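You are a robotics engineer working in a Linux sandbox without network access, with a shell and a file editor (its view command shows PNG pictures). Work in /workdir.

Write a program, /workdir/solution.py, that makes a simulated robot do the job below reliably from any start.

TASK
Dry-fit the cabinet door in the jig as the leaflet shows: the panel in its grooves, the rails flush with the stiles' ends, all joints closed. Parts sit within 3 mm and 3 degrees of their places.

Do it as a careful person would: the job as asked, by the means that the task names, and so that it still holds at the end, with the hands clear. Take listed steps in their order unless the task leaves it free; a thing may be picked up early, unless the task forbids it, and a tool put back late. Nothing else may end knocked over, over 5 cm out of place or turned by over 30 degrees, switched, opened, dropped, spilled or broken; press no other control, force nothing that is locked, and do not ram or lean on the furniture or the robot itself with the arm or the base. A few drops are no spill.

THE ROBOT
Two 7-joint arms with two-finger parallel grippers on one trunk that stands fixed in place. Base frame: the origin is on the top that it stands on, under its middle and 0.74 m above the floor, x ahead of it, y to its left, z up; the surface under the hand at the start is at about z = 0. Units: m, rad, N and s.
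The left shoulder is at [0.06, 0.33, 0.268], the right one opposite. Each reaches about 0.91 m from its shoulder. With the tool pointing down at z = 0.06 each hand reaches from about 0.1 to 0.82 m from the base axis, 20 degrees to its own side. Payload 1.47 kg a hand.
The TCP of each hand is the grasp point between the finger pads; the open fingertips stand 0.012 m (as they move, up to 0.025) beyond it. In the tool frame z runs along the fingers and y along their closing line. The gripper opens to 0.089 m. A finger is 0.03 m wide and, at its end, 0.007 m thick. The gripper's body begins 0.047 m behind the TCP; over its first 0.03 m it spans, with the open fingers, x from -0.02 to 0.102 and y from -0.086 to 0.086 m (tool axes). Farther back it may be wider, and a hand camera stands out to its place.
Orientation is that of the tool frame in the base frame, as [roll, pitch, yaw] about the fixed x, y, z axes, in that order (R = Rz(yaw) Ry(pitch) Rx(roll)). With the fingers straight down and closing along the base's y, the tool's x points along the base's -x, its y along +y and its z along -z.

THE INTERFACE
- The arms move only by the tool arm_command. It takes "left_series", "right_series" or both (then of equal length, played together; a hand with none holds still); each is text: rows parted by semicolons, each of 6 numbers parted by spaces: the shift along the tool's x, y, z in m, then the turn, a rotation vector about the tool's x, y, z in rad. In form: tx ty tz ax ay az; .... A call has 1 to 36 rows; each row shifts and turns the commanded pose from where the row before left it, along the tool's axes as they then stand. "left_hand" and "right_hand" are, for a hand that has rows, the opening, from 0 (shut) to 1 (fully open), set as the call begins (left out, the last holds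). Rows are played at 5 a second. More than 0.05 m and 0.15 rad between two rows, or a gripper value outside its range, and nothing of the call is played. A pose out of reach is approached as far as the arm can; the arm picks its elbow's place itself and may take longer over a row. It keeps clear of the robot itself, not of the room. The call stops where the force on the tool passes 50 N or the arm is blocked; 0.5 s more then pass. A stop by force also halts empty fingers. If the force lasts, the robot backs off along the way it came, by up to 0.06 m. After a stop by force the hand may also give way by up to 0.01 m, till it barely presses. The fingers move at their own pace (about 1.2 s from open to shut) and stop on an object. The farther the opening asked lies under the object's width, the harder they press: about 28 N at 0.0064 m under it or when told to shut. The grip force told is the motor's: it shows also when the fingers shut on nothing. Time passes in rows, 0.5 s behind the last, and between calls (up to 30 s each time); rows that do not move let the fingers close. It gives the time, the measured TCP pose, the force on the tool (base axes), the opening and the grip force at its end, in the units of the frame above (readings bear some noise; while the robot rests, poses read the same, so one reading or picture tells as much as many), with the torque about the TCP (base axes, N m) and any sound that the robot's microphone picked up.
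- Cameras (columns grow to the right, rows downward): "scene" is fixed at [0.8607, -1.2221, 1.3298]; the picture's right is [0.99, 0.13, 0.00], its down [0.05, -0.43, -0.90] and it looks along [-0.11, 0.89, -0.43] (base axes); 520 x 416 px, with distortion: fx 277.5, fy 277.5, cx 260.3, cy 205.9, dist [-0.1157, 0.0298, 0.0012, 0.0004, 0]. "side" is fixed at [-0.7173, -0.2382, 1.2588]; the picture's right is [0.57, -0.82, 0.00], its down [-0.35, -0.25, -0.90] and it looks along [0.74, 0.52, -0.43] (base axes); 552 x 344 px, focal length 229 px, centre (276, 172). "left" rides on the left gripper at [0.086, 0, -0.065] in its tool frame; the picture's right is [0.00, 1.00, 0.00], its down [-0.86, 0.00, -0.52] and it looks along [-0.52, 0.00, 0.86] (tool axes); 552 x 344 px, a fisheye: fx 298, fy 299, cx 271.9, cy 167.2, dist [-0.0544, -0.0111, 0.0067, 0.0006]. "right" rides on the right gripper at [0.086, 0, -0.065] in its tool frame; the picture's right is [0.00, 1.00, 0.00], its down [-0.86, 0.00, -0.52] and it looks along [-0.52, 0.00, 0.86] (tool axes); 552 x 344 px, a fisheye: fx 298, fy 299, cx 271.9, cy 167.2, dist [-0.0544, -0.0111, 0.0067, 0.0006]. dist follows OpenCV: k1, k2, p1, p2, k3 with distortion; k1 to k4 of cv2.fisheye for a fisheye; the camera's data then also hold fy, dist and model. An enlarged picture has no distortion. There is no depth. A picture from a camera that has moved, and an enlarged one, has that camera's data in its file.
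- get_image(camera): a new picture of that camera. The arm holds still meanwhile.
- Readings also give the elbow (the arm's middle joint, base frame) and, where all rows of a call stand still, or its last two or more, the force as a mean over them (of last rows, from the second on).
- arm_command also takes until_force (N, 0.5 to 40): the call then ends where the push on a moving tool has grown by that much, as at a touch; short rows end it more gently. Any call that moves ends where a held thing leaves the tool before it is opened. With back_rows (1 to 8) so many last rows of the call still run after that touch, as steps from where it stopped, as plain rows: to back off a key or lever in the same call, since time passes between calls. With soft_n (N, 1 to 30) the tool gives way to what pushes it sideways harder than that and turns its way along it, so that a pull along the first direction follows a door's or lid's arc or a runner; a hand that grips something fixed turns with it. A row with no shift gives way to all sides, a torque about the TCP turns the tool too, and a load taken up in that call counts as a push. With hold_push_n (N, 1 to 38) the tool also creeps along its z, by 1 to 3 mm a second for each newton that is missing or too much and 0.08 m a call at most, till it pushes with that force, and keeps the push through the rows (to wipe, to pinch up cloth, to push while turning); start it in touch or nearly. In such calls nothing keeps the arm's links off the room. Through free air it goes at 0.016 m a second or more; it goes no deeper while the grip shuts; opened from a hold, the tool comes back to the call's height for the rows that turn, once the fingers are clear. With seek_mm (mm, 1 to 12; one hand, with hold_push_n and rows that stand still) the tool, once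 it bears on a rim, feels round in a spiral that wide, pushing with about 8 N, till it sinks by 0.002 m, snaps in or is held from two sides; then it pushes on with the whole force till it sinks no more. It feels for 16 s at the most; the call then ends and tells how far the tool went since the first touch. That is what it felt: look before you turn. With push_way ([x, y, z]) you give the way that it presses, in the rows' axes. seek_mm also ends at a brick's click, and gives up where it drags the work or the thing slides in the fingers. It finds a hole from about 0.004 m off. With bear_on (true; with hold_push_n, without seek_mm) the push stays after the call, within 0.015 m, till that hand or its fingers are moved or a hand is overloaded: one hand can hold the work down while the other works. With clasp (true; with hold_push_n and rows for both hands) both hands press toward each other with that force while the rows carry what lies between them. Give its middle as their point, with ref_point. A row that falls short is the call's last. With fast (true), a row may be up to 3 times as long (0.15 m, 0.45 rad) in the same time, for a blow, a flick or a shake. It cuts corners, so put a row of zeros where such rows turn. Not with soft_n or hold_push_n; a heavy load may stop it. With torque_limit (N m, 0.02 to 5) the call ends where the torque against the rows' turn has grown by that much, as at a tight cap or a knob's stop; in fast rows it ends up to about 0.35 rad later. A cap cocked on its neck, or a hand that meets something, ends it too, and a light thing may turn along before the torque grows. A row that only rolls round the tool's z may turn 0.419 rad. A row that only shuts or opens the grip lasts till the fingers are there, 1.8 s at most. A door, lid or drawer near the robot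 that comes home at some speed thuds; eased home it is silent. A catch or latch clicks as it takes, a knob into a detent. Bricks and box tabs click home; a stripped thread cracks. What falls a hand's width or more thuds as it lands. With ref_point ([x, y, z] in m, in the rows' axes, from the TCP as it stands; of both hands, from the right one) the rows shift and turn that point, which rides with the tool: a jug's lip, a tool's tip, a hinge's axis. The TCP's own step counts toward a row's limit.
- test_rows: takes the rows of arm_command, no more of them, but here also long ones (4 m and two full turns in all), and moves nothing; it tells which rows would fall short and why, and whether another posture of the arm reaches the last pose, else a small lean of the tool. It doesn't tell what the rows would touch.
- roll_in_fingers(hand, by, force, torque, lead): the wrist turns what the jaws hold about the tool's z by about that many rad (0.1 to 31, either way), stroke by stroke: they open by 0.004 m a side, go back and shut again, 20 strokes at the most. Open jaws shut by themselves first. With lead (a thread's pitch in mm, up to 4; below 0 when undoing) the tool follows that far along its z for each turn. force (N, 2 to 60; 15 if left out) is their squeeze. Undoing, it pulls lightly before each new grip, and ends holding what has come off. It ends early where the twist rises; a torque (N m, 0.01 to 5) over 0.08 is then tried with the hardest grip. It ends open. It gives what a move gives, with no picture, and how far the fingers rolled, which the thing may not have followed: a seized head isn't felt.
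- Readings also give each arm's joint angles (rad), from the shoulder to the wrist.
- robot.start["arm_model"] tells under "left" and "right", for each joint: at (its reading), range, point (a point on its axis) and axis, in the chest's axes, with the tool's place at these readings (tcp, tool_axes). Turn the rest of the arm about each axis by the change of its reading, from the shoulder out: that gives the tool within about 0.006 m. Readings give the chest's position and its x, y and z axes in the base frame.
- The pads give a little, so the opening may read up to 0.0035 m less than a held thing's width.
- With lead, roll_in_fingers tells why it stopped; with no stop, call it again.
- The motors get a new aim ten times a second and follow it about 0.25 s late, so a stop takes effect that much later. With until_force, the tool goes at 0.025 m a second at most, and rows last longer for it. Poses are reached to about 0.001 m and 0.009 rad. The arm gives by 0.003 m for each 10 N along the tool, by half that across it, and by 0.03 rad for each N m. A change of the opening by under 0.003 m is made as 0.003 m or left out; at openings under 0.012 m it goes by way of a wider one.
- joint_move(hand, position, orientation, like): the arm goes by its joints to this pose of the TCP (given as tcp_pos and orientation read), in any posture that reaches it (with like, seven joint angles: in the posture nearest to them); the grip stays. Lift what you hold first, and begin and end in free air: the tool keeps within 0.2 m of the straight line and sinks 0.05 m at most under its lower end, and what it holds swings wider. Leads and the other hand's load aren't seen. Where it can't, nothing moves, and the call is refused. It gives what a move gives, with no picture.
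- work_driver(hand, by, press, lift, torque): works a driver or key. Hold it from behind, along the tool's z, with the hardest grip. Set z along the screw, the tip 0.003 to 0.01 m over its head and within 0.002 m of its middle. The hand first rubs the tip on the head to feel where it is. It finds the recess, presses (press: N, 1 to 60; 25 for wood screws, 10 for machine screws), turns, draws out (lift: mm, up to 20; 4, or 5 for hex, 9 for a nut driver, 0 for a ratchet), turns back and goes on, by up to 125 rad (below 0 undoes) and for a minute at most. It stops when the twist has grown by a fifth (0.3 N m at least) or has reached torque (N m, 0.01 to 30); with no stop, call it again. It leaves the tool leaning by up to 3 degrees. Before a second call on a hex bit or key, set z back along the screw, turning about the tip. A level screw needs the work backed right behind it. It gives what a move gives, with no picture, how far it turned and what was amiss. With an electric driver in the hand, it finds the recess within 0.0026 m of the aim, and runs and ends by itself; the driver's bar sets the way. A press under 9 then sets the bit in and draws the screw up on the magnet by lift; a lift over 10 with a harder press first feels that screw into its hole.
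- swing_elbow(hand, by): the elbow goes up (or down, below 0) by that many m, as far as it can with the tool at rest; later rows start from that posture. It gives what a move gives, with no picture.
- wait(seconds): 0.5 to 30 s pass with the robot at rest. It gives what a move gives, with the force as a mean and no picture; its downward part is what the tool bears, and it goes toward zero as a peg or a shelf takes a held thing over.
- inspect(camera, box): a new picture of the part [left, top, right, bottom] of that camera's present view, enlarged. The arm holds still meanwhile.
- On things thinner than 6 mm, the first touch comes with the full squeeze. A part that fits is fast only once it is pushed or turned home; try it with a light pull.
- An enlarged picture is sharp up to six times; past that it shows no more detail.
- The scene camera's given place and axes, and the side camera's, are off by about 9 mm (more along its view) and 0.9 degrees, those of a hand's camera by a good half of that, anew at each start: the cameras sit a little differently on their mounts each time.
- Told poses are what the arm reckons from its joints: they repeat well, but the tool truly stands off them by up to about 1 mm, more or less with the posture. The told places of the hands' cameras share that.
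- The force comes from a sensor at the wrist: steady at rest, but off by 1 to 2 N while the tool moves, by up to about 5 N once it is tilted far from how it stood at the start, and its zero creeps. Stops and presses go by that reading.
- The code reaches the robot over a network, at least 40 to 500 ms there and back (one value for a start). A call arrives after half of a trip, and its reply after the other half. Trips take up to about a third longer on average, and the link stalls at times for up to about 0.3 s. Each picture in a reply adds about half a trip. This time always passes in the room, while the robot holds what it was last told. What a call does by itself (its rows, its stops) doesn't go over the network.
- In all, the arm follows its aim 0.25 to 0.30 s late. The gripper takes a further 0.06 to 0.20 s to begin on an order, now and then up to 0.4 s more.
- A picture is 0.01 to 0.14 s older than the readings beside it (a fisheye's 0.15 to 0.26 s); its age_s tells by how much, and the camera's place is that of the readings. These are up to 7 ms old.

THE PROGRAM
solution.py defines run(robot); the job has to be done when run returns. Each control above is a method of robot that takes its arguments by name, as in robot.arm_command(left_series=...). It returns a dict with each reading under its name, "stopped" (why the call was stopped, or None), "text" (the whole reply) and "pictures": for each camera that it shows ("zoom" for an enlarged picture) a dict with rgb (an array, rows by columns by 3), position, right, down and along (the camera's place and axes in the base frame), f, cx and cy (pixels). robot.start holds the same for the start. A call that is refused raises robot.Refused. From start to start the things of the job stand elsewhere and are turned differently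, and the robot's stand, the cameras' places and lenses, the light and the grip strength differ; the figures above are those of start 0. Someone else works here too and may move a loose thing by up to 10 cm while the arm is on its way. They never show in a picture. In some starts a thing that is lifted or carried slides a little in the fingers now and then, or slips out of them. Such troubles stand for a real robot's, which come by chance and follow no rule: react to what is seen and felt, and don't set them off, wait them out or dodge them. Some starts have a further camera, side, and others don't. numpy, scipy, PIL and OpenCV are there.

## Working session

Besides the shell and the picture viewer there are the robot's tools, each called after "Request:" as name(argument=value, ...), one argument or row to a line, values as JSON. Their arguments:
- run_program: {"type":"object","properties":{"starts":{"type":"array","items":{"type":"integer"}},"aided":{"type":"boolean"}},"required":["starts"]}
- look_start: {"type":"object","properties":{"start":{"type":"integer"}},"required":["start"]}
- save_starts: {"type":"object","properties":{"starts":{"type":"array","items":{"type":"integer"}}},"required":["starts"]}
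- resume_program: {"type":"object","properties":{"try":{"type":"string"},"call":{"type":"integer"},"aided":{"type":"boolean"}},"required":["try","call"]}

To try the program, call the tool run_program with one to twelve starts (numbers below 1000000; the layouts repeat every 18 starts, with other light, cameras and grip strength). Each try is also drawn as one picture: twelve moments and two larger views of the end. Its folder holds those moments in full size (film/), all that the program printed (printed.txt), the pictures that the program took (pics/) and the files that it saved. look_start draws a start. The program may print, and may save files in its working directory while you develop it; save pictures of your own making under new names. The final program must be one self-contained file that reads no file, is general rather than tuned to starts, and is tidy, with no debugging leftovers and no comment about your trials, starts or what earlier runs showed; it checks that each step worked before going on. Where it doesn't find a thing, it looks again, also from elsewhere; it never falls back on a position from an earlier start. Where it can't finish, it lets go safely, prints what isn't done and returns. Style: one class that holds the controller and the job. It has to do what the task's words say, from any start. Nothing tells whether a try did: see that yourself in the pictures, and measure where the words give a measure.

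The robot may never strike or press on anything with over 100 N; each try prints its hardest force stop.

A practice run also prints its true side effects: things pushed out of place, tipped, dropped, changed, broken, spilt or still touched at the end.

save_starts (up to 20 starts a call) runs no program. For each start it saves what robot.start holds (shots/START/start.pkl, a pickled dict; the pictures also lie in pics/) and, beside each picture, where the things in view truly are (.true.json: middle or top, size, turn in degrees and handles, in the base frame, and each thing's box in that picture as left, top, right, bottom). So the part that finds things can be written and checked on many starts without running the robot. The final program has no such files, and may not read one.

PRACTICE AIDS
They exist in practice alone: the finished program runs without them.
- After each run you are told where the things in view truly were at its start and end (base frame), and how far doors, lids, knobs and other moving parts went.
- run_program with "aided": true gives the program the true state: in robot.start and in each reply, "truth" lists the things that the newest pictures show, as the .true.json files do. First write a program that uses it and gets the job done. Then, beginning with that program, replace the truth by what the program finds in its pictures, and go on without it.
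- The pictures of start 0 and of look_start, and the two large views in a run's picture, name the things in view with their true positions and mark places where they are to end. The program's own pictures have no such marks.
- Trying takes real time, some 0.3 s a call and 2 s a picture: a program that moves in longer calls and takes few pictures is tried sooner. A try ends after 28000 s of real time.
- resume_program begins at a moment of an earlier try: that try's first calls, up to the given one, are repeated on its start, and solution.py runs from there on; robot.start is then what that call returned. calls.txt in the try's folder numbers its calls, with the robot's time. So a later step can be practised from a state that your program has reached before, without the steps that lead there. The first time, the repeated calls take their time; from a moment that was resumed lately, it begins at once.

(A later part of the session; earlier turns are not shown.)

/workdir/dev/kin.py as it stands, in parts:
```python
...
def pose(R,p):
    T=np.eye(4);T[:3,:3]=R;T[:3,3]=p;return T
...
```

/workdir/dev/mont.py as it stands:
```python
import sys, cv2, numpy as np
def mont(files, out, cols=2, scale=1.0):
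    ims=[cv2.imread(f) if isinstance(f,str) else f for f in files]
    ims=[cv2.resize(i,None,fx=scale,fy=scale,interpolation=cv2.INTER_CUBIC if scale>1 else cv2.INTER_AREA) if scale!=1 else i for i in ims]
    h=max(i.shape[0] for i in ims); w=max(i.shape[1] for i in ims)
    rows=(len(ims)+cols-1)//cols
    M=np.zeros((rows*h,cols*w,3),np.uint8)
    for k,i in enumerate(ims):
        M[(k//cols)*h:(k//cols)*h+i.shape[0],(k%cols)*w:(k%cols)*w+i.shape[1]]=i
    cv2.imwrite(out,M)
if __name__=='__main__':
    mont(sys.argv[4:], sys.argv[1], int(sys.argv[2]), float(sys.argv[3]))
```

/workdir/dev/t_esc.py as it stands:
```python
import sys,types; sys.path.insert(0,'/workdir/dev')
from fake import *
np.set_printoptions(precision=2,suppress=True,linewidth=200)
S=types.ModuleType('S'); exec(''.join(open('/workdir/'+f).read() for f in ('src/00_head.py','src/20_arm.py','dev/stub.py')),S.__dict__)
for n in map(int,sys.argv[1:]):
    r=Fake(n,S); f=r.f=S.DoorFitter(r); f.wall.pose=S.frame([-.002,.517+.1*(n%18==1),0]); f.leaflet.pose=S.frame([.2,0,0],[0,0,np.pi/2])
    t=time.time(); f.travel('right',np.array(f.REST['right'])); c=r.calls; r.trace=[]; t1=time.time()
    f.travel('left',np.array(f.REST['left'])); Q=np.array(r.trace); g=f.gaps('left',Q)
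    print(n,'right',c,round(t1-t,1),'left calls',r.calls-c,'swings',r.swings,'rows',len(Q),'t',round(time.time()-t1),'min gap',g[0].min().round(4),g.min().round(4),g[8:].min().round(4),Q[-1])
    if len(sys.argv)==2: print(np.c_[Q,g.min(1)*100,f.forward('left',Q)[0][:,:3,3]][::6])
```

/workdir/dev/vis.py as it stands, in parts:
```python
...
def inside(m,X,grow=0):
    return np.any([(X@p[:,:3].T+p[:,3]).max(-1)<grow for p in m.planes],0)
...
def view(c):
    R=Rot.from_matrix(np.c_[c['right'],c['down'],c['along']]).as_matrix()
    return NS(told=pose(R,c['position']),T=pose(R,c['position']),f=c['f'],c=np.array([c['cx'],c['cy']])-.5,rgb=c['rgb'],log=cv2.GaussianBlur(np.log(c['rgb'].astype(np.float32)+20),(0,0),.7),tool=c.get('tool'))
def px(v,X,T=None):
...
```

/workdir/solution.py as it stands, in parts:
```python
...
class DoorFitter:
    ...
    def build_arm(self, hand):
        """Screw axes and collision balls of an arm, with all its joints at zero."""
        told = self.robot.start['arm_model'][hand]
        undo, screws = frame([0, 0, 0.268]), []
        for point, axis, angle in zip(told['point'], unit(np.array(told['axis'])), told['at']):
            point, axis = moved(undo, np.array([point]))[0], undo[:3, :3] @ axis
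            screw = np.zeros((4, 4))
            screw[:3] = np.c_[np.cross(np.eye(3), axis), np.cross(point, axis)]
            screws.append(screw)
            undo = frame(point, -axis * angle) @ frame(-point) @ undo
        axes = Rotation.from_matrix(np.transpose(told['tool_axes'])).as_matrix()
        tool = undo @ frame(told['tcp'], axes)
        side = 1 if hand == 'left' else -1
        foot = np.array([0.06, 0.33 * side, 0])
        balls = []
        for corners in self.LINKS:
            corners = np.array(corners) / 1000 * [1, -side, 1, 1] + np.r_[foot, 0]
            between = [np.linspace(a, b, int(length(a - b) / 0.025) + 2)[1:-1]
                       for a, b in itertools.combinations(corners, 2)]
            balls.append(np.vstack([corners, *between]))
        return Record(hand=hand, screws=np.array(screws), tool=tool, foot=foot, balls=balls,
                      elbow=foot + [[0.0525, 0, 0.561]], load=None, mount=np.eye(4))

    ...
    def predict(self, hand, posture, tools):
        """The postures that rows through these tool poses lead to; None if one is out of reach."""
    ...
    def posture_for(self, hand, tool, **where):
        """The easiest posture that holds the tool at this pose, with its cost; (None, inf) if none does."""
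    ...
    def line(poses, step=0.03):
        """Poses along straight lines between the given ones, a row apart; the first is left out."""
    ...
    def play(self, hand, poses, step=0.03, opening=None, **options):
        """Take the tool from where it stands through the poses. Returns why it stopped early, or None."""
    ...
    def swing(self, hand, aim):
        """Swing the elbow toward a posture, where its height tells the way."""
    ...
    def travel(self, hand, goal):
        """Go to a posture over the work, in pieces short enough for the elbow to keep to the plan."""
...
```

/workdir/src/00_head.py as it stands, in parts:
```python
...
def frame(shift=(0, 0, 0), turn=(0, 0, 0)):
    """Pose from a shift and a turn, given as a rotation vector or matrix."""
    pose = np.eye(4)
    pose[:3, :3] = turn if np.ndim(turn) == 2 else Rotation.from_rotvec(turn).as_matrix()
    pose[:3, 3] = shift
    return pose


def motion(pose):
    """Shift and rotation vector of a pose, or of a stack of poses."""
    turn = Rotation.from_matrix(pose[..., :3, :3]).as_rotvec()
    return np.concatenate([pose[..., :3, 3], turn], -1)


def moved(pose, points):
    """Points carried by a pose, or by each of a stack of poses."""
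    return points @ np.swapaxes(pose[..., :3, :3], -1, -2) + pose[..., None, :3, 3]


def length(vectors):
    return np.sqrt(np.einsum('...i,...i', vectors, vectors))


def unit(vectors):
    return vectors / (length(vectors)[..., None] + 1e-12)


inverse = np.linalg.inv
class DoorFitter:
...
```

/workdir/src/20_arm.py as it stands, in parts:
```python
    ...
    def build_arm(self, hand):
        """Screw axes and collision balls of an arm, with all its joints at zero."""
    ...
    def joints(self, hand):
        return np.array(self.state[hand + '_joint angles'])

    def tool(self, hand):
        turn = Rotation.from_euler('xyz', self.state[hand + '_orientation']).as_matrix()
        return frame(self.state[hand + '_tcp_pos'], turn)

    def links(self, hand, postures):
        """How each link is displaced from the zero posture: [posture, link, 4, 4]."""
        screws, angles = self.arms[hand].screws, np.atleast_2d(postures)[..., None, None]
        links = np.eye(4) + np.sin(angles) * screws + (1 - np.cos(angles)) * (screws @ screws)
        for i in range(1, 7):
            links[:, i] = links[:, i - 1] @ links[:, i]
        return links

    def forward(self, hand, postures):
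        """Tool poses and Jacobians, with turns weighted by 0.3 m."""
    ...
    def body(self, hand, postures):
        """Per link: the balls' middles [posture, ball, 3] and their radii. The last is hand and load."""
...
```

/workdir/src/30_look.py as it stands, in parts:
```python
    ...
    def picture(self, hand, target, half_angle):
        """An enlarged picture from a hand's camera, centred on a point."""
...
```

View /workdir/view/a.png

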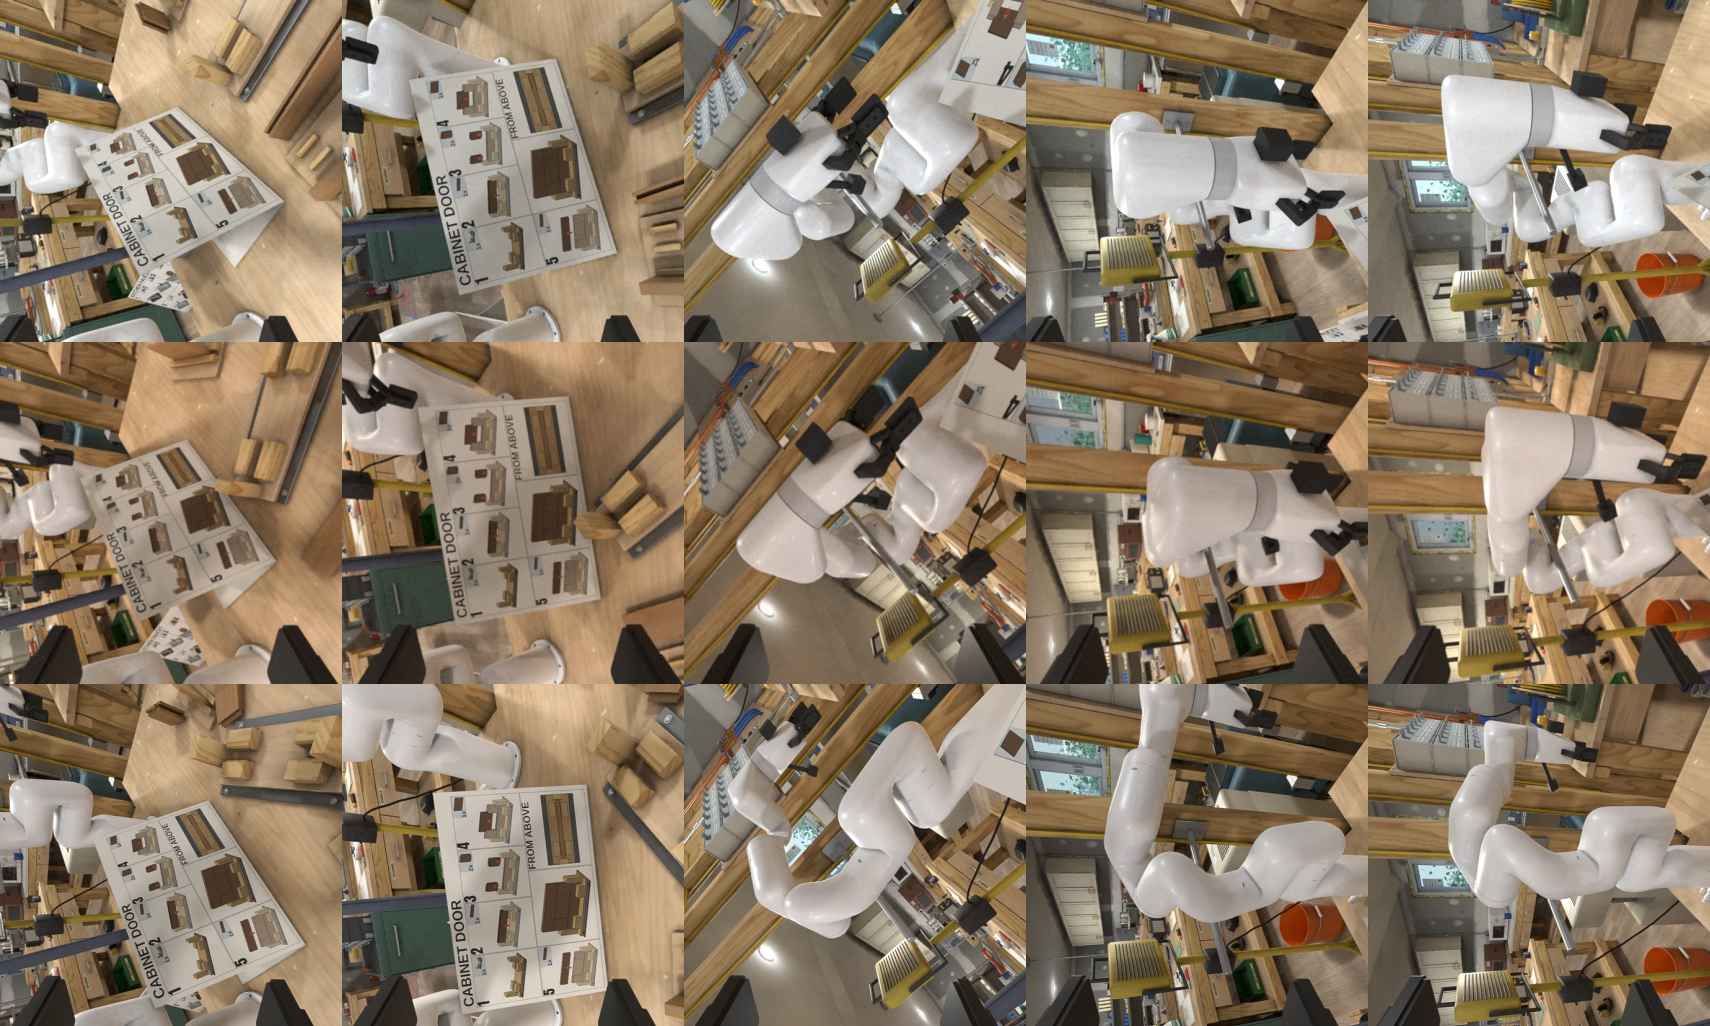

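```bash
cd /workdir
cat > src/10_shape.py <<'E'
    # ------------------------------------------------------------------ shapes

    @staticmethod
    def prism(outline, axis, low, high):
        """The two end faces of a convex outline drawn out along an axis."""
        return np.array([np.insert(np.array(outline, float), axis, end, axis=1) for end in (low, high)]) / 1000

    def block(self, x0, x1, y0, y1, z0, z1):
        return self.prism([(x0, y0), (x1, y0), (x1, y1), (x0, y1)], 2, z0, z1)

    def shape(self, prisms, step=0.004):
        """A solid of prisms: its faces' planes and points along its sharp edges, with their directions."""
        planes = [np.unique(ConvexHull(p.reshape(-1, 3)).equations.round(7), axis=0) for p in prisms]
        points, ways = [], []
        for ends in prisms:
            for a, b in [*zip(*ends), *zip(ends.reshape(-1, 3), np.roll(ends, 1, 1).reshape(-1, 3))]:
                count = max(1, round(length(b - a) / step))
                points += list(np.linspace(a, b, 2 * count + 1)[1::2])
                ways += [unit(b - a)] * count
        shape = Record(planes=planes, corners=np.vstack([p.reshape(-1, 3) for p in prisms]))
        points, ways = np.array(points), np.array(ways)
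        across = unit(np.cross(ways, [0.53, 0.61, 0.59]))
        angles = np.linspace(0, 2 * np.pi, 72, endpoint=False)[:, None, None]
        ring = points + 2e-4 * (np.cos(angles) * across + np.sin(angles) * np.cross(ways, across))
        filled = (self.depth(shape, ring) < 1e-6).mean(0)
        sharp = (np.abs(filled - 0.5) > 0.03) & (filled < 0.97)
        shape.points, shape.ways = points[sharp], ways[sharp]
        shape.low, shape.high = shape.corners.min(0), shape.corners.max(0)
        return shape

    @staticmethod
    def depth(shape, points):
        """How far points lie outside a shape, at least; negative inside."""
        flat = points.reshape(-1, 3).T
        return np.min([(p[:, :3] @ flat + p[:, 3:]).max(0) for p in shape.planes], 0).reshape(points.shape[:-1])

    @staticmethod
    def hidden(thing, eye, points):
        """Which points the thing hides from the eye."""
        local = moved(inverse(thing.pose), np.vstack([eye, points]))
        hidden = np.zeros(len(points), bool)
        for planes in thing.shape.planes:
            rate = planes[:, :3] @ (local[1:] - local[0]).T + 1e-12
            cut = -(planes[:, :3] @ local[0] + planes[:, 3] + 2e-4)[:, None] / rate
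            hidden |= np.where(rate < 0, cut, 0).max(0) < np.where(rate > 0, cut, 1).min(0)
        return hidden

    def jig_shape(self):
        """Steel plate, wooden base, two end posts and four cheeks; x runs along the door."""
        prisms = [self.block(-145, 145, -70, 70, 0, 8), self.block(-145, 145, -50, 50, 8, 20)]
        for a in (1, -1):
            post = np.array([(121, 20), (145, 20), (145, 110), (125, 110), (121, 102)])
            cheek = np.array([(10, 20), (40, 20), (40, 50), (13, 50), (10, 45.7)])
            prisms.append(self.prism(post * [a, 1], 1, -19, 19))
            prisms += [self.prism(cheek * [b, 1], 0, 50 * a, 110 * a) for b in (1, -1)]
        return self.shape(prisms, 0.006)

    @staticmethod
    def fingertip(opening):
        """How far the fingertips stand beyond the TCP: the fingers swing on parallel links."""
        return np.sqrt(0.055 ** 2 - (opening / 2 - 0.009) ** 2) - 0.030

    def hand_shape(self, opening):
        """Fingers, their links, the gripper's body and the camera, in the tool frame."""
        key = round(opening * 500)
        if key not in self.hand_shapes:
            tip = 1000 * self.fingertip(opening)
            finger = np.array([(0, 0), (7, 0), (33, -56), (33, -68), (0, -68)]) + [key, tip]
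            prisms = [self.prism(finger * [a, 1], 0, -15.5, 15.5) for a in (1, -1)]
            prisms += [self.block(-20, 20, -key / 2 - 64, key / 2 + 64, -90, -45),
                       self.block(-40, 40, -52, 52, -200, -77), self.block(40, 103, -20, 20, -120, -46),
                       self.block(-75, -40, -25, 25, -125, -77)]
            self.hand_shapes[key] = self.shape(prisms, 0.005)
        return self.hand_shapes[key]

    def hand(self, hand):
        return Record(shape=self.hand_shape(self.state[hand + '_grip_width']), pose=self.tool(hand))

E
cat > src/40_fit.py <<'E'
    # ------------------------------------------------------------------ measuring

    def make_view(self, hand, picture):
        axes = Rotation.from_matrix(np.c_[picture['right'], picture['down'], picture['along']]).as_matrix()
        tone = cv2.GaussianBlur(np.log(picture['rgb'].astype(np.float32) + 20), (0, 0), 0.8)
        peer = self.OTHER[hand]
        balls = np.vstack([np.c_[m[0], r] for m, r in self.body(peer, self.joints(peer))[:6]])
        return Record(arm=self.arms[hand], told=frame(picture['position'], axes), pose=np.eye(4), tone=tone,
                      focal=picture['f'], centre=np.array([picture['cx'], picture['cy']]) - 0.5,
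                      hands=[self.hand(hand), self.hand(peer)], balls=balls, edges={})

    @staticmethod
    def camera(view):
        """Where the camera truly was: as told, corrected for its mount and for this one view."""
        return view.told @ view.arm.mount.pose @ view.pose

    def pixels(self, view, points):
        local = moved(inverse(self.camera(view)), points)
        return view.centre + view.focal * local[..., :2] / np.maximum(local[..., 2:], 1e-3)

    def visible(self, view, points, things):
        """Which points lie in the picture and behind neither these things nor the robot."""
        eye, pixels = self.camera(view)[:3, 3], self.pixels(view, points)
        seen = np.all((pixels > 5) & (pixels < np.array(view.tone.shape[1::-1]) - 6), 1)
        for thing in [*things, *view.hands]:
            seen[seen] = ~self.hidden(thing, eye, points[seen])
        rays, balls = points[seen] - eye, view.balls[:, :3] - eye
        along = unit(rays) @ balls.T
        hit = (length(balls) ** 2 - along ** 2 < view.balls[:, 3] ** 2) & (along > 0) & (along < length(rays)[:, None])
        seen[seen] = ~hit.any(1)
        return seen

    def match(self, view, thing, chosen, reach):
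        """For edge points of a thing: the edge's normal in the picture, and offset and strength of the nearest step."""
        points = moved(thing.pose, thing.shape.points[chosen])
        pixels = self.pixels(view, points)
        along = unit(self.pixels(view, points + 1e-3 * thing.shape.ways[chosen] @ thing.pose[:3, :3].T) - pixels)
        normal = along[:, ::-1] * [-1, 1]
        marks = np.arange(-np.ceil(reach) - 2, np.ceil(reach) + 3)
        grid = (pixels[:, None] + marks[:, None] * normal[:, None]).astype(np.float32)
        along = along[:, None].astype(np.float32)
        profile = sum(cv2.remap(view.tone, grid + k * along, None, cv2.INTER_LINEAR, borderMode=cv2.BORDER_REPLICATE)
                      for k in (-3, -1.5, 0, 1.5, 3)) / 5
        slope = length(profile[:, 2:] - profile[:, :-2]) / 2
        before, at, after = slope[:, :-2], slope[:, 1:-1], slope[:, 2:]
        peak = (at >= before) & (at > after) & (at > 0.012)
        offsets = marks[2:-2] + peak * 0.5 * (before - after) / np.minimum(before - 2 * at + after, -1e-9)
        strength = peak * np.minimum(at / 0.05, 1)
        best = np.arange(len(points)), (strength * np.exp(-0.5 * (offsets / (0.6 * reach)) ** 2)).argmax(1)
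        return normal, offsets[best], strength[best]

    def adjust(self, things, views, free, reaches, others=()):
        """Shift poses till the things' edges lie on the pictures' edges, looking less far each round.

        free lists (record, leeway of its six degrees of freedom); a record is a thing, a view or a camera mount.
        """
        leeway = np.concatenate([spread for _, spread in free]) + 1e-9
        total = np.zeros(len(leeway))
        for turn, reach in enumerate(reaches):
            if turn % 3 == 0:
                pairs = [(view, thing, self.visible(view, moved(thing.pose, thing.shape.points), [*things, *others]))
                         for view in views for thing in things]
            rows = []
            for view, thing, seen in pairs:
                if not seen.any():
                    continue
                normal, offset, weight = self.match(view, thing, seen, reach)
                into = inverse(self.camera(view)) @ thing.pose
                own = thing.shape.points[seen]
                local = moved(into, own)
                slope = np.c_[normal, -np.sum(normal * local[:, :2], 1) / local[:, 2]] * view.focal / local[:, 2:]
                by_thing = np.c_[slope @ into[:3, :3], np.cross(own, slope @ into[:3, :3])]
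                by_camera = -np.c_[slope, np.cross(local, slope)]
                blocks = [by_thing if who is thing else by_camera * (who is view or who is view.arm.mount)
                          for who, _ in free]
                rows.append(np.column_stack([*blocks, offset, weight]))
            if not rows:
                return
            rows = np.vstack(rows)
            slopes, offsets, step = rows[:, :-2], rows[:, -2], np.zeros(len(leeway))
            for width in (1, 0.5, 0.3, 0.25):
                weighted = slopes.T * rows[:, -1] ** 2 / (1 + ((offsets - slopes @ step) / (width * reach)) ** 2)
                weighted /= reach ** 2
                step = np.linalg.solve(weighted @ slopes + np.diag(leeway ** -2.0),
                                       weighted @ offsets - total / leeway ** 2)
            total += step
            for (who, _), change in zip(free, step.reshape(-1, 6)):
                who.pose = who.pose @ frame(change[:3], change[3:])

    def support(self, thing, views, others=()):
        """The share of a thing's visible edges that the pictures bear out."""
        hits = [np.zeros(10)]
        for view in views:
            seen = self.visible(view, moved(thing.pose, thing.shape.points), [thing, *others])
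            if seen.any():
                _, offset, strength = self.match(view, thing, seen, 3)
                hits.append(strength * np.exp(-0.5 * (offset / 1.2) ** 2))
        return np.concatenate(hits).mean()

    @staticmethod
    def edge_map(view, blur):
        """At half size and for eight directions: how near a pixel is to an edge that runs that way."""
        if blur not in view.edges:
            gx, gy = (cv2.Sobel(view.tone, cv2.CV_32F, k, 1 - k, scale=1 / 8) for k in (1, 0))
            xx, xy, yy = (cv2.GaussianBlur((a * b).sum(2), (0, 0), 1) for a, b in ((gx, gx), (gx, gy), (gy, gy)))
            angle, strength = np.arctan2(-2 * xy, yy - xx), np.sqrt(np.hypot(2 * xy, yy - xx))
            ridge = cv2.Canny((gx * 4000).astype(np.int16), (gy * 4000).astype(np.int16), 36, 60, L2gradient=True) > 0
            maps = []
            for k in range(8):
                aligned, nearness = ridge & (np.cos(angle - k * np.pi / 4) > 0.8), 0
                for level in (0.015, 0.04):
                    away = cv2.distanceTransform(np.uint8(~(aligned & (strength > level))), cv2.DIST_L2, 3)[::2, ::2]
                    nearness = nearness + 0.5 * np.exp(-0.5 * np.minimum(away / blur, 9) ** 2)
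                maps.append(np.pad(nearness[1:-1, 1:-1], 1))
            view.edges[blur] = np.array(maps)
        return view.edges[blur]

    def on_edges(self, view, points, ways, blur):
        """How well edge points with their directions fall on the picture's edges, from 0 to 1."""
        edges, pixels = self.edge_map(view, blur), self.pixels(view, points)
        along = self.pixels(view, points + 1e-3 * ways) - pixels
        direction = np.rint(np.arctan2(along[..., 1], along[..., 0]) * 8 / np.pi).astype(int) % 8
        cell = np.clip(np.rint(pixels / 2), 0, np.array(edges.shape[:0:-1]) - 1).astype(int)
        return edges[direction, cell[..., 1], cell[..., 0]]

    @staticmethod
    def places(xs, ys, yaws):
        """A grid of poses on the bench."""
        poses = np.tile([frame(turn=[0, 0, yaw]) for yaw in yaws], (len(xs), len(ys), 1, 1, 1))
        poses[..., 0, 3], poses[..., 1, 3] = np.reshape(xs, (-1, 1, 1)), np.reshape(ys, (-1, 1))
        return poses.reshape(-1, 4, 4)

    def find_on_bench(self, thing, views, places, others=()):
        """Put an upright thing at the best of these places and return how well the pictures bear it out."""
        sample = self.random.permutation(len(thing.shape.points))[:70]
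        points, ways = thing.shape.points[sample], thing.shape.ways[sample]
        scores = np.concatenate([
            sum(self.on_edges(view, moved(some, points), ways @ some[:, :3, :3].transpose(0, 2, 1), 5).sum(1)
                for view in views) for some in np.array_split(places, len(places) // 2000 + 1)])
        found = []
        for _ in range(6):
            thing.pose = places[scores.argmax()]
            scores[length(moved(places - thing.pose, points[:8])).max(1) < 0.012] = 0
            self.adjust([thing], views, [(thing, self.ON_BENCH)], (8, 6, 4, 3, 2, 2), others)
            found.append((self.support(thing, views, others), thing.pose))
        quality, thing.pose = max(found, key=lambda entry: entry[0])
        return quality

    def find_steel_plate(self, views):
        """The place where two dark grey strips flank a wooden base."""
        grid = np.stack(np.meshgrid(np.arange(0, 1, 0.005), np.arange(-0.6, 0.6, 0.005), 0.008, indexing='ij'), -1)
        steel = 0
        for view in views:
            usual = np.median(view.tone, (0, 1))
            grey = view.tone[..., 0] - view.tone[..., 2] < usual[0] - usual[2] - 0.22
            dark = view.tone[..., 1] < usual[1] - 0.2
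            layers = np.dstack([grey & dark, grey]).astype(np.float32)
            steel = steel + cv2.remap(layers, self.pixels(view, grid[:, :, 0]).astype(np.float32), None, cv2.INTER_LINEAR)
        steel = cv2.GaussianBlur(steel, (0, 0), 1)
        places = self.places(np.arange(0.33, 0.68, 0.008), np.arange(-0.25, 0.3, 0.008), np.arange(0, np.pi, 0.05))
        scores = 0
        for y, layer, sign in ((0.06, 0, 1), (-0.06, 0, 1), (0, 1, -1), (0.09, 0, -0.5), (-0.09, 0, -0.5)):
            cell = np.rint(moved(places, np.linspace([-0.135, y, 0], [0.135, y, 0], 10)) / 0.005).astype(int)
            scores = scores + sign * steel[cell[..., 0], cell[..., 1] + 120, layer].sum(1)
        return places[scores.argmax()]

E
sed -i 's/load=None, mount=np.eye(4))/load=None, mount=Record(pose=np.eye(4)))/' src/20_arm.py
cat > dev/stub.py <<'E'
    SHEET = frame([0, -0.09, 0], [-0.42, 0, 0])
    ON_BENCH = [0.01, 0.01, 0, 0, 0, 0.05]
    def __init__(self, robot):
        self.robot, self.state = robot, robot.start
        self.random = np.random.default_rng(0); self.hand_shapes = {}
        self.arms = {hand: self.build_arm(hand) for hand in self.OTHER}
        self.wall, self.leaflet, self.jig = Record(pose=None), Record(pose=None), Record(pose=None, shape=self.jig_shape())
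        self.door_height = 0.11
E
cat > dev/off.py <<'E'
import sys,types,glob,pickle,time,os; sys.path.insert(0,'/workdir/dev')
import numpy as np, cv2
from mont import mont
np.set_printoptions(precision=4,suppress=True,linewidth=200)
files=sorted(glob.glob('/workdir/src/*.py')); src=''.join(open(f).read() for f in files)
if '__init__' not in src: src+=open('/workdir/dev/stub.py').read()
open('/tmp/core.py','w').write(src); sys.path.insert(0,'/tmp'); from core import *
def fitter(n=14): return DoorFitter(Record(start=pickle.load(open(f'/workdir/shots/{n}/start.pkl','rb'))))
def load(run,f=None):
    f=f or fitter(); V=[]
    for c in pickle.load(open(f'/workdir/runs/{run}/pics.pkl','rb')):
        if c is None: V.append(None); continue
        if 'state' in c: f.state=c['state']
        else:
            f.state=dict(f.state)
            for h,q in c['q'].items():
                T=f.forward(h,q)[0][0]; f.state.update({h+'_joint angles':q,h+'_tcp_pos':T[:3,3],h+'_orientation':Rotation.from_matrix(T[:3,:3]).as_euler('xyz')})
        v=f.make_view(c['hand'],c); v.rgb=c['rgb']; v.c=c; V.append(v)
    return f,V
def draw(f,v,things,scale=1.5):
    im=cv2.resize(v.rgb[:,:,::-1],None,fx=scale,fy=scale,interpolation=cv2.INTER_CUBIC)
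    for t in things:
        X=moved(t.pose,t.shape.points)
        for p in (f.pixels(v,X[f.visible(v,X,things)])+.5)*scale-.5: cv2.circle(im,(int(p[0]*16),int(p[1]*16)),14,(255,0,0),-1,cv2.LINE_AA,4)
    return im
def calib(f,V,hand='right'):
    f.jig.pose=f.find_steel_plate(V); f.adjust([f.jig],V,[(f.jig,f.ON_BENCH),(f.arms[hand].mount,[.006,.006,.012,.012,.012,.012])],(20,16,16,12,12,8,8,6,4,3,2,2))
def ray(f,v,u,w):
    C=f.camera(v); return C[:3,3],unit(C[:3,:3]@np.r_[(np.array([u,w])-v.centre)/v.focal,1])
def tri(R):
    A=sum(np.eye(3)-np.outer(d,d) for o,d in R); return np.linalg.solve(A,sum((np.eye(3)-np.outer(d,d))@o for o,d in R))
E
cat > /tmp/t.py <<'E'
from off import *
for r in ('016_start37','016_start5','016_start14'):
    f,V=load(r); t=time.time(); p=f.find_steel_plate(V[:4]); calib(f,V[:4]); print(motion(p),motion(f.jig.pose),motion(f.arms['right'].mount.pose),f.support(f.jig,V[:4]),time.time()-t)
k=1/.62
for a,b in (((99,828),(434,793)),((210,800),(586,785)),((279,938),(603,988))):
    print(tri([ray(f,V[8],a[0]*k,(a[1]-684)*k),ray(f,V[9],(b[0]-342)*k,(b[1]-684)*k)]))
E
PYTHONPATH=dev OMP_NUM_THREADS=1 python3 /tmp/t.py
```

```text
Traceback (most recent call last):
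  File "/tmp/t.py", line 1, in <module>
    from off import *
  File "/workdir/dev/off.py", line 2, in <module>
    import numpy as np, cv2
ModuleNotFoundError: No module named 'cv2'
```

```bash
cd /workdir; cat > dev/py <<'E'
#!/bin/sh
OMP_NUM_THREADS=1 OPENBLAS_NUM_THREADS=1 PYTHONPATH=/workdir/dev:$PYTHONPATH exec python3 "$@"
E
chmod +x dev/py; dev/py /tmp/t.py
```

```text
[0.53  0.126 0.    0.    0.    3.1  ] [0.53  0.126 0.    0.    0.    3.1  ] [0. 0. 0. 0. 0. 0.] 0.0 0.9542520046234131
[0.466 0.03  0.    0.    0.    0.45 ] [0.466 0.03  0.    0.    0.    0.45 ] [0. 0. 0. 0. 0. 0.] 0.0 0.7787480354309082
[0.458 0.03  0.    0.    0.    2.05 ] [0.458 0.03  0.    0.    0.    2.05 ] [0. 0. 0. 0. 0. 0.] 0.0 0.708648681640625
[0.1974 0.1295 0.2719]
[0.2918 0.1483 0.0044]
[ 0.2766 -0.236   0.0663]
```

```bash
cd /workdir; python3 - <<'E'
s=open('src/40_fit.py').read()
s=s.replace("""        return Record(arm=self.arms[hand], told""","""        fingers = Record(shape=Record(planes=self.hand(hand).shape.planes[:2]), pose=self.tool(hand))
        return Record(arm=self.arms[hand], told""").replace("hands=[self.hand(hand), self.hand(peer)]","hands=[fingers, self.hand(peer)]")
open('src/40_fit.py','w').write(s)
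E
echo "mont([draw(f,V[k],[f.jig]) for k in (8,9)],'/workdir/view/a.png',2,1)" >> /tmp/t.py; dev/py /tmp/t.py
```

```text
[0.53  0.126 0.    0.    0.    3.1  ] [0.5279 0.1293 0.     0.     0.     3.111 ] [ 0.0085 -0.003   0.0032  0.0046  0.0062 -0.0058] 0.8034575727104379 1.0241014957427979
[0.466 0.03  0.    0.    0.    0.45 ] [ 0.4523  0.021  -0.      0.      0.      0.4416] [-0.0021  0.0108 -0.0096 -0.0041  0.0031 -0.0015] 0.5696045511379654 0.7732231616973877
[0.458 0.03  0.    0.    0.    2.05 ] [ 0.4542  0.0314 -0.      0.     -0.      2.0315] [ 0.0039  0.0015 -0.0189 -0.0021 -0.0067 -0.0069] 0.8209827461487864 0.7410273551940918
[0.1969 0.1358 0.2772]
[0.2951 0.155  0.0022]
[ 0.2816 -0.2418  0.0634]
```

View /workdir/view/a.png

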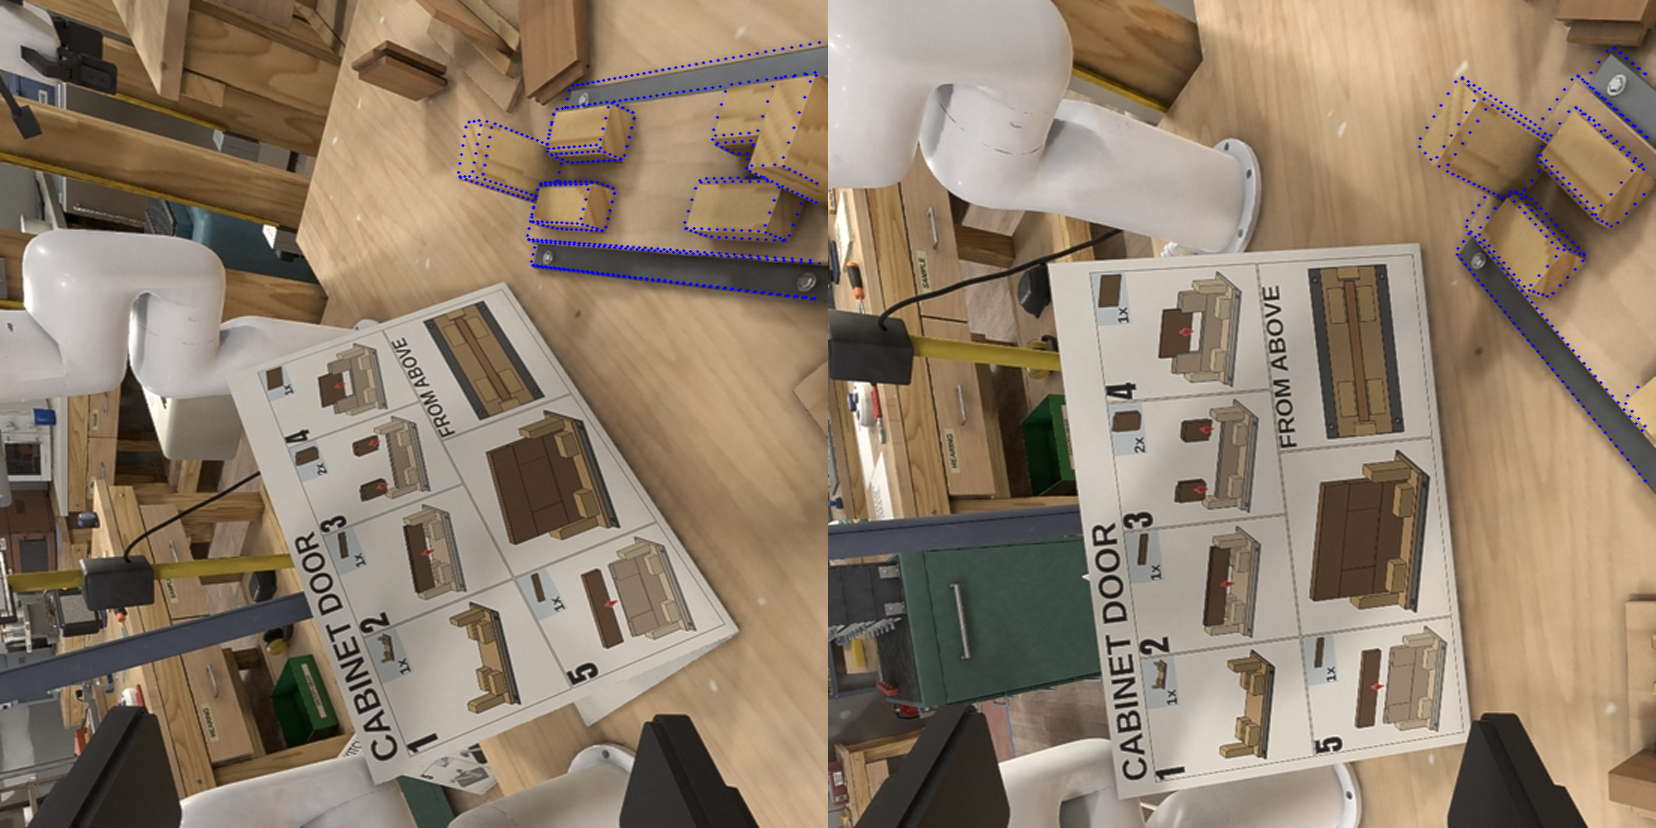

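```bash
cd /workdir; cat > /tmp/t.py <<'E'
from off import *
f,V=load('016_start14'); calib(f,V[:4])
C=np.array([tri([ray(f,V[8],*((np.array(a)+.5)/1.5-.5)),ray(f,V[9],*((np.array(b)-[828,0]+.5)/1.5-.5))]) for a,b in (((226,372),(1048,264)),((503,281),(1419,243)),((740,630),(1470,741)),((375,783),(1116,799)))])
print(C); T=frame([.186,-.047,0],[0,0,np.radians(86)]); print(moved(inverse(T),C))
for q in ([-0.749,0.925,1.991,1.791,-0.838,1.756,-3.021],[-0.742,0.972,2.023,1.796,-0.88,1.798,-3.044],[-0.791,1.009,2.047,1.82,-0.913,1.817,-3.039]):
    m,r=f.body('right',np.array(q))[0]; print((length(m[0]-C[3])-r).min(), moved(inverse(f.links('right',np.array(q))[0,1]),C[3:])-[.06,-.33,0])
f,V=load('016_start5'); calib(f,V[:4]); print([v.c['q']['right'][6] for v in V[:4]])
mont([draw(f,V[k],[f.jig],1.4) for k in range(4)],'/workdir/view/a.png',2,1)
E
dev/py /tmp/t.py
```

```text
[[ 0.1543  0.1617  0.2675]
 [ 0.2957  0.1549  0.0068]
 [ 0.2674 -0.2625  0.0077]
 [ 0.1194 -0.2508  0.2676]]
[[ 0.206   0.0462  0.2675]
 [ 0.2091 -0.0953  0.0068]
 [-0.2093 -0.0962  0.0077]
 [-0.208   0.0522  0.2676]]
-0.023631652891626862 [[-0.006   0.0984  0.2594]]
-0.02385568629346515 [[-0.0052  0.0985  0.2597]]
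-0.021896605535988618 [[-0.0074  0.0979  0.2555]]
[np.float64(-2.36), np.float64(-0.745), np.float64(-0.183), np.float64(1.852)]
```

View /workdir/view/a.png

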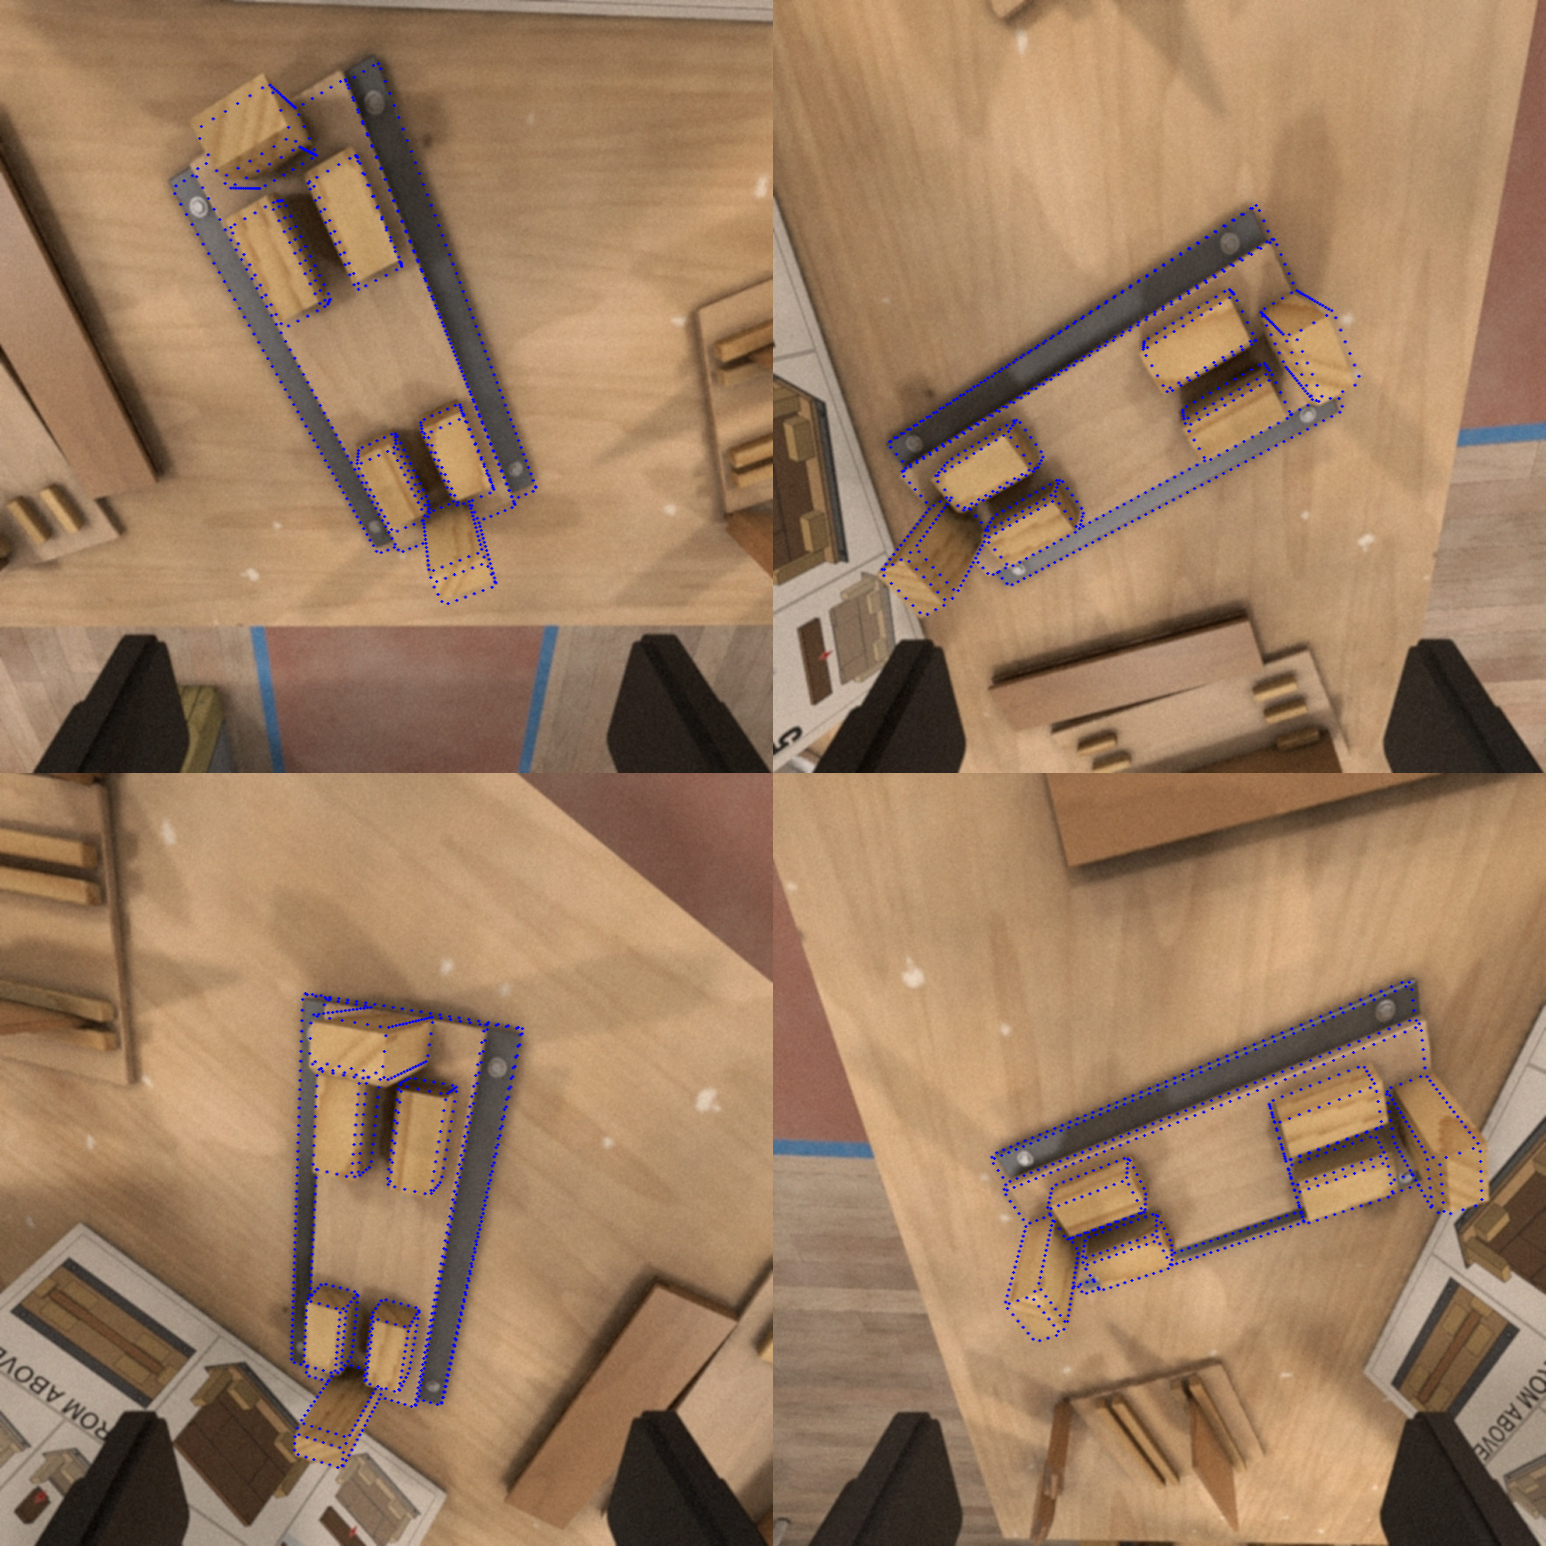

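```bash
cd /workdir; cat > dev/watch.py <<'E'
import pickle, time
np.set_printoptions(precision=3, suppress=True, linewidth=170)
class Watch:
    def __init__(s, r): s.r = r; s.start = r.start; s.Refused = r.Refused
    def __getattr__(s, n):
        def f(**k):
            o = getattr(s.r, n)(**k)
            for l in o['text'].split('\n'):
                if 'leant' in l or 'stopped' in l: print(n, l[:110], o.get('left_joint angles'), o.get('right_joint angles'))
            return o
        return f
E
cat > /tmp/exp.py <<'E'
def run(robot):
    f = DoorFitter(Watch(robot)); f.wall.pose = frame([0, .517, 0])
    q = np.array([0, .6, 0, 1.1, 0, 1.44, -2.0]); f.travel('right', q)
    for a in np.arange(-.1, -.8, -.025):
        q[0] = a; f.play('right', f.forward('right', q)[0], step=.01); f.swing('right', q)
        m, r = f.body('right', f.joints('right'))[0]
        l = [l for l in f.state['text'].split('\n') if 'leant' in l or 'hardest' in l]
        print(f.joints('right')[:3], round((length(m[0] - [.1205, -.253, .265]) - r).min() * 1000, 1), l)
        if l and int(l[-1].split()[-2]) > 12: break
    q[0] = 0; f.play('right', f.forward('right', q)[0])
    D = np.diag([-1., 1, -1]) @ frame(turn=[0, 0, np.pi])[:3, :3]
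    f.travel('right', f.posture_for('right', frame([.4, -.33, .25], D))[0])
    f.play('right', [frame([.28, -.33, .15], D)], opening=0)
    f.play('right', [frame([.262, -.33, .15], D), frame([.262, -.33, .04], D), frame([.262, -.285, .04], D)], step=.02)
    f.play('right', [frame([.262, -.255, .04], D)], step=.003, until_force=15); print(f.tool('right')[:3, 3], f.state['right_contact_force'], f.joints('right'))
    f.play('right', [frame([.262, -.33, .04], D), frame([.4, -.33, .25], D)])
    print([t for t in robot.get_image(camera='scene')['truth'] if t['name'] == 'leaflet'])
E
cat src/*.py dev/stub.py dev/watch.py /tmp/exp.py > solution.py
cat > /tmp/t.py <<'E'
from off import *
f=fitter(); D = np.diag([-1., 1, -1]) @ frame(turn=[0, 0, np.pi])[:3, :3]; q=f.posture_for('right', frame([.4, -.33, .25], D))[0]
print(f.predict('right',q,f.line([frame(p,D) for p in ([.4, -.33, .25],[.28, -.33, .15],[.262, -.33, .15],[.262, -.33, .04],[.262, -.255, .04])]))[::2])
E
dev/py /tmp/t.py
```

```text
[[-0.0003 -0.4577 -0.      2.4148 -0.      1.1845 -0.0004]
 [-0.0003 -0.5863 -0.      2.6026 -0.0001  1.1252 -0.0004]
 [-0.0003 -0.724  -0.0001  2.7828 -0.0001  1.0827 -0.0005]
 [-0.0004 -0.8837 -0.0001  2.9587 -0.0002  1.0665 -0.0005]
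 [-0.0004 -0.9429 -0.0002  3.0647 -0.0002  1.0197 -0.0005]
 [-0.0004 -0.7388 -0.0002  3.1578 -0.0002  0.7225 -0.0006]
 [ 0.0943 -0.5607  0.051   3.1759  0.0539  0.5264  0.0908]
 [ 0.2607 -0.4916  0.1525  3.1339  0.1503  0.4991  0.263 ]]
```

```bash
cd /workdir; python3 - <<'E'
s=open('/tmp/exp.py').read()
s=s[:s.index("    f.play('right', [frame([.28")]+'''    P = frame(turn=[0, .75, 0])[:3, :3] @ D
    f.play('right', [frame([.33, -.33, .22], P), frame([.212, -.33, .12], P)], opening=0)
    f.play('right', [frame([.212, -.33, .1], P), frame([.212, -.29, .1], P)], step=.02)
    f.play('right', [frame([.212, -.255, .1], P)], step=.003, until_force=15); print(f.tool('right')[:3, 3], f.state['right_contact_force'], f.joints('right'))
    f.play('right', [frame([.212, -.33, .1], P), frame([.33, -.33, .22], P)])
    print([t for t in robot.get_image(camera='scene')['truth'] if t['name'] == 'leaflet'])
'''
open('/tmp/exp.py','w').write(s)
E
cat src/*.py dev/stub.py dev/watch.py /tmp/exp.py > solution.py
cat > /tmp/t.py <<'E'
from off import *
f=fitter(); D = np.diag([-1., 1, -1]) @ frame(turn=[0, 0, np.pi])[:3, :3]; q=f.posture_for('right', frame([.4, -.33, .25], D))[0];P = frame(turn=[0, .75, 0])[:3, :3] @ D
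print(f.predict('right',q,f.line([frame([.4,-.33,.25],D)]+[frame(p,P) for p in ([.33, -.33, .22],[.212, -.33, .12],[.212, -.33, .1],[.212, -.255, .1])]))[::2])
E
dev/py /tmp/t.py
```

```text
[[-0.0003 -0.4577 -0.      2.4148 -0.      1.1845 -0.0004]
 [-0.0003 -0.3364  0.      2.3106 -0.0001  1.3816 -0.0004]
 [-0.0003 -0.2083  0.0001  2.2216 -0.0002  1.5568 -0.0003]
 [-0.0002 -0.0777  0.0001  2.1504 -0.0002  1.7117 -0.0003]
 [-0.0003 -0.0564  0.0001  2.2223 -0.0002  1.7257 -0.0003]
 [-0.0003 -0.1348  0.0001  2.411  -0.0002  1.6154 -0.0003]
 [-0.0003 -0.1997  0.      2.5871 -0.0003  1.5041 -0.0003]
 [-0.0003 -0.1698  0.      2.6898 -0.0003  1.3715 -0.0003]
 [ 0.0823 -0.1573  0.0785  2.6773  0.1201  1.367   0.0845]]
```

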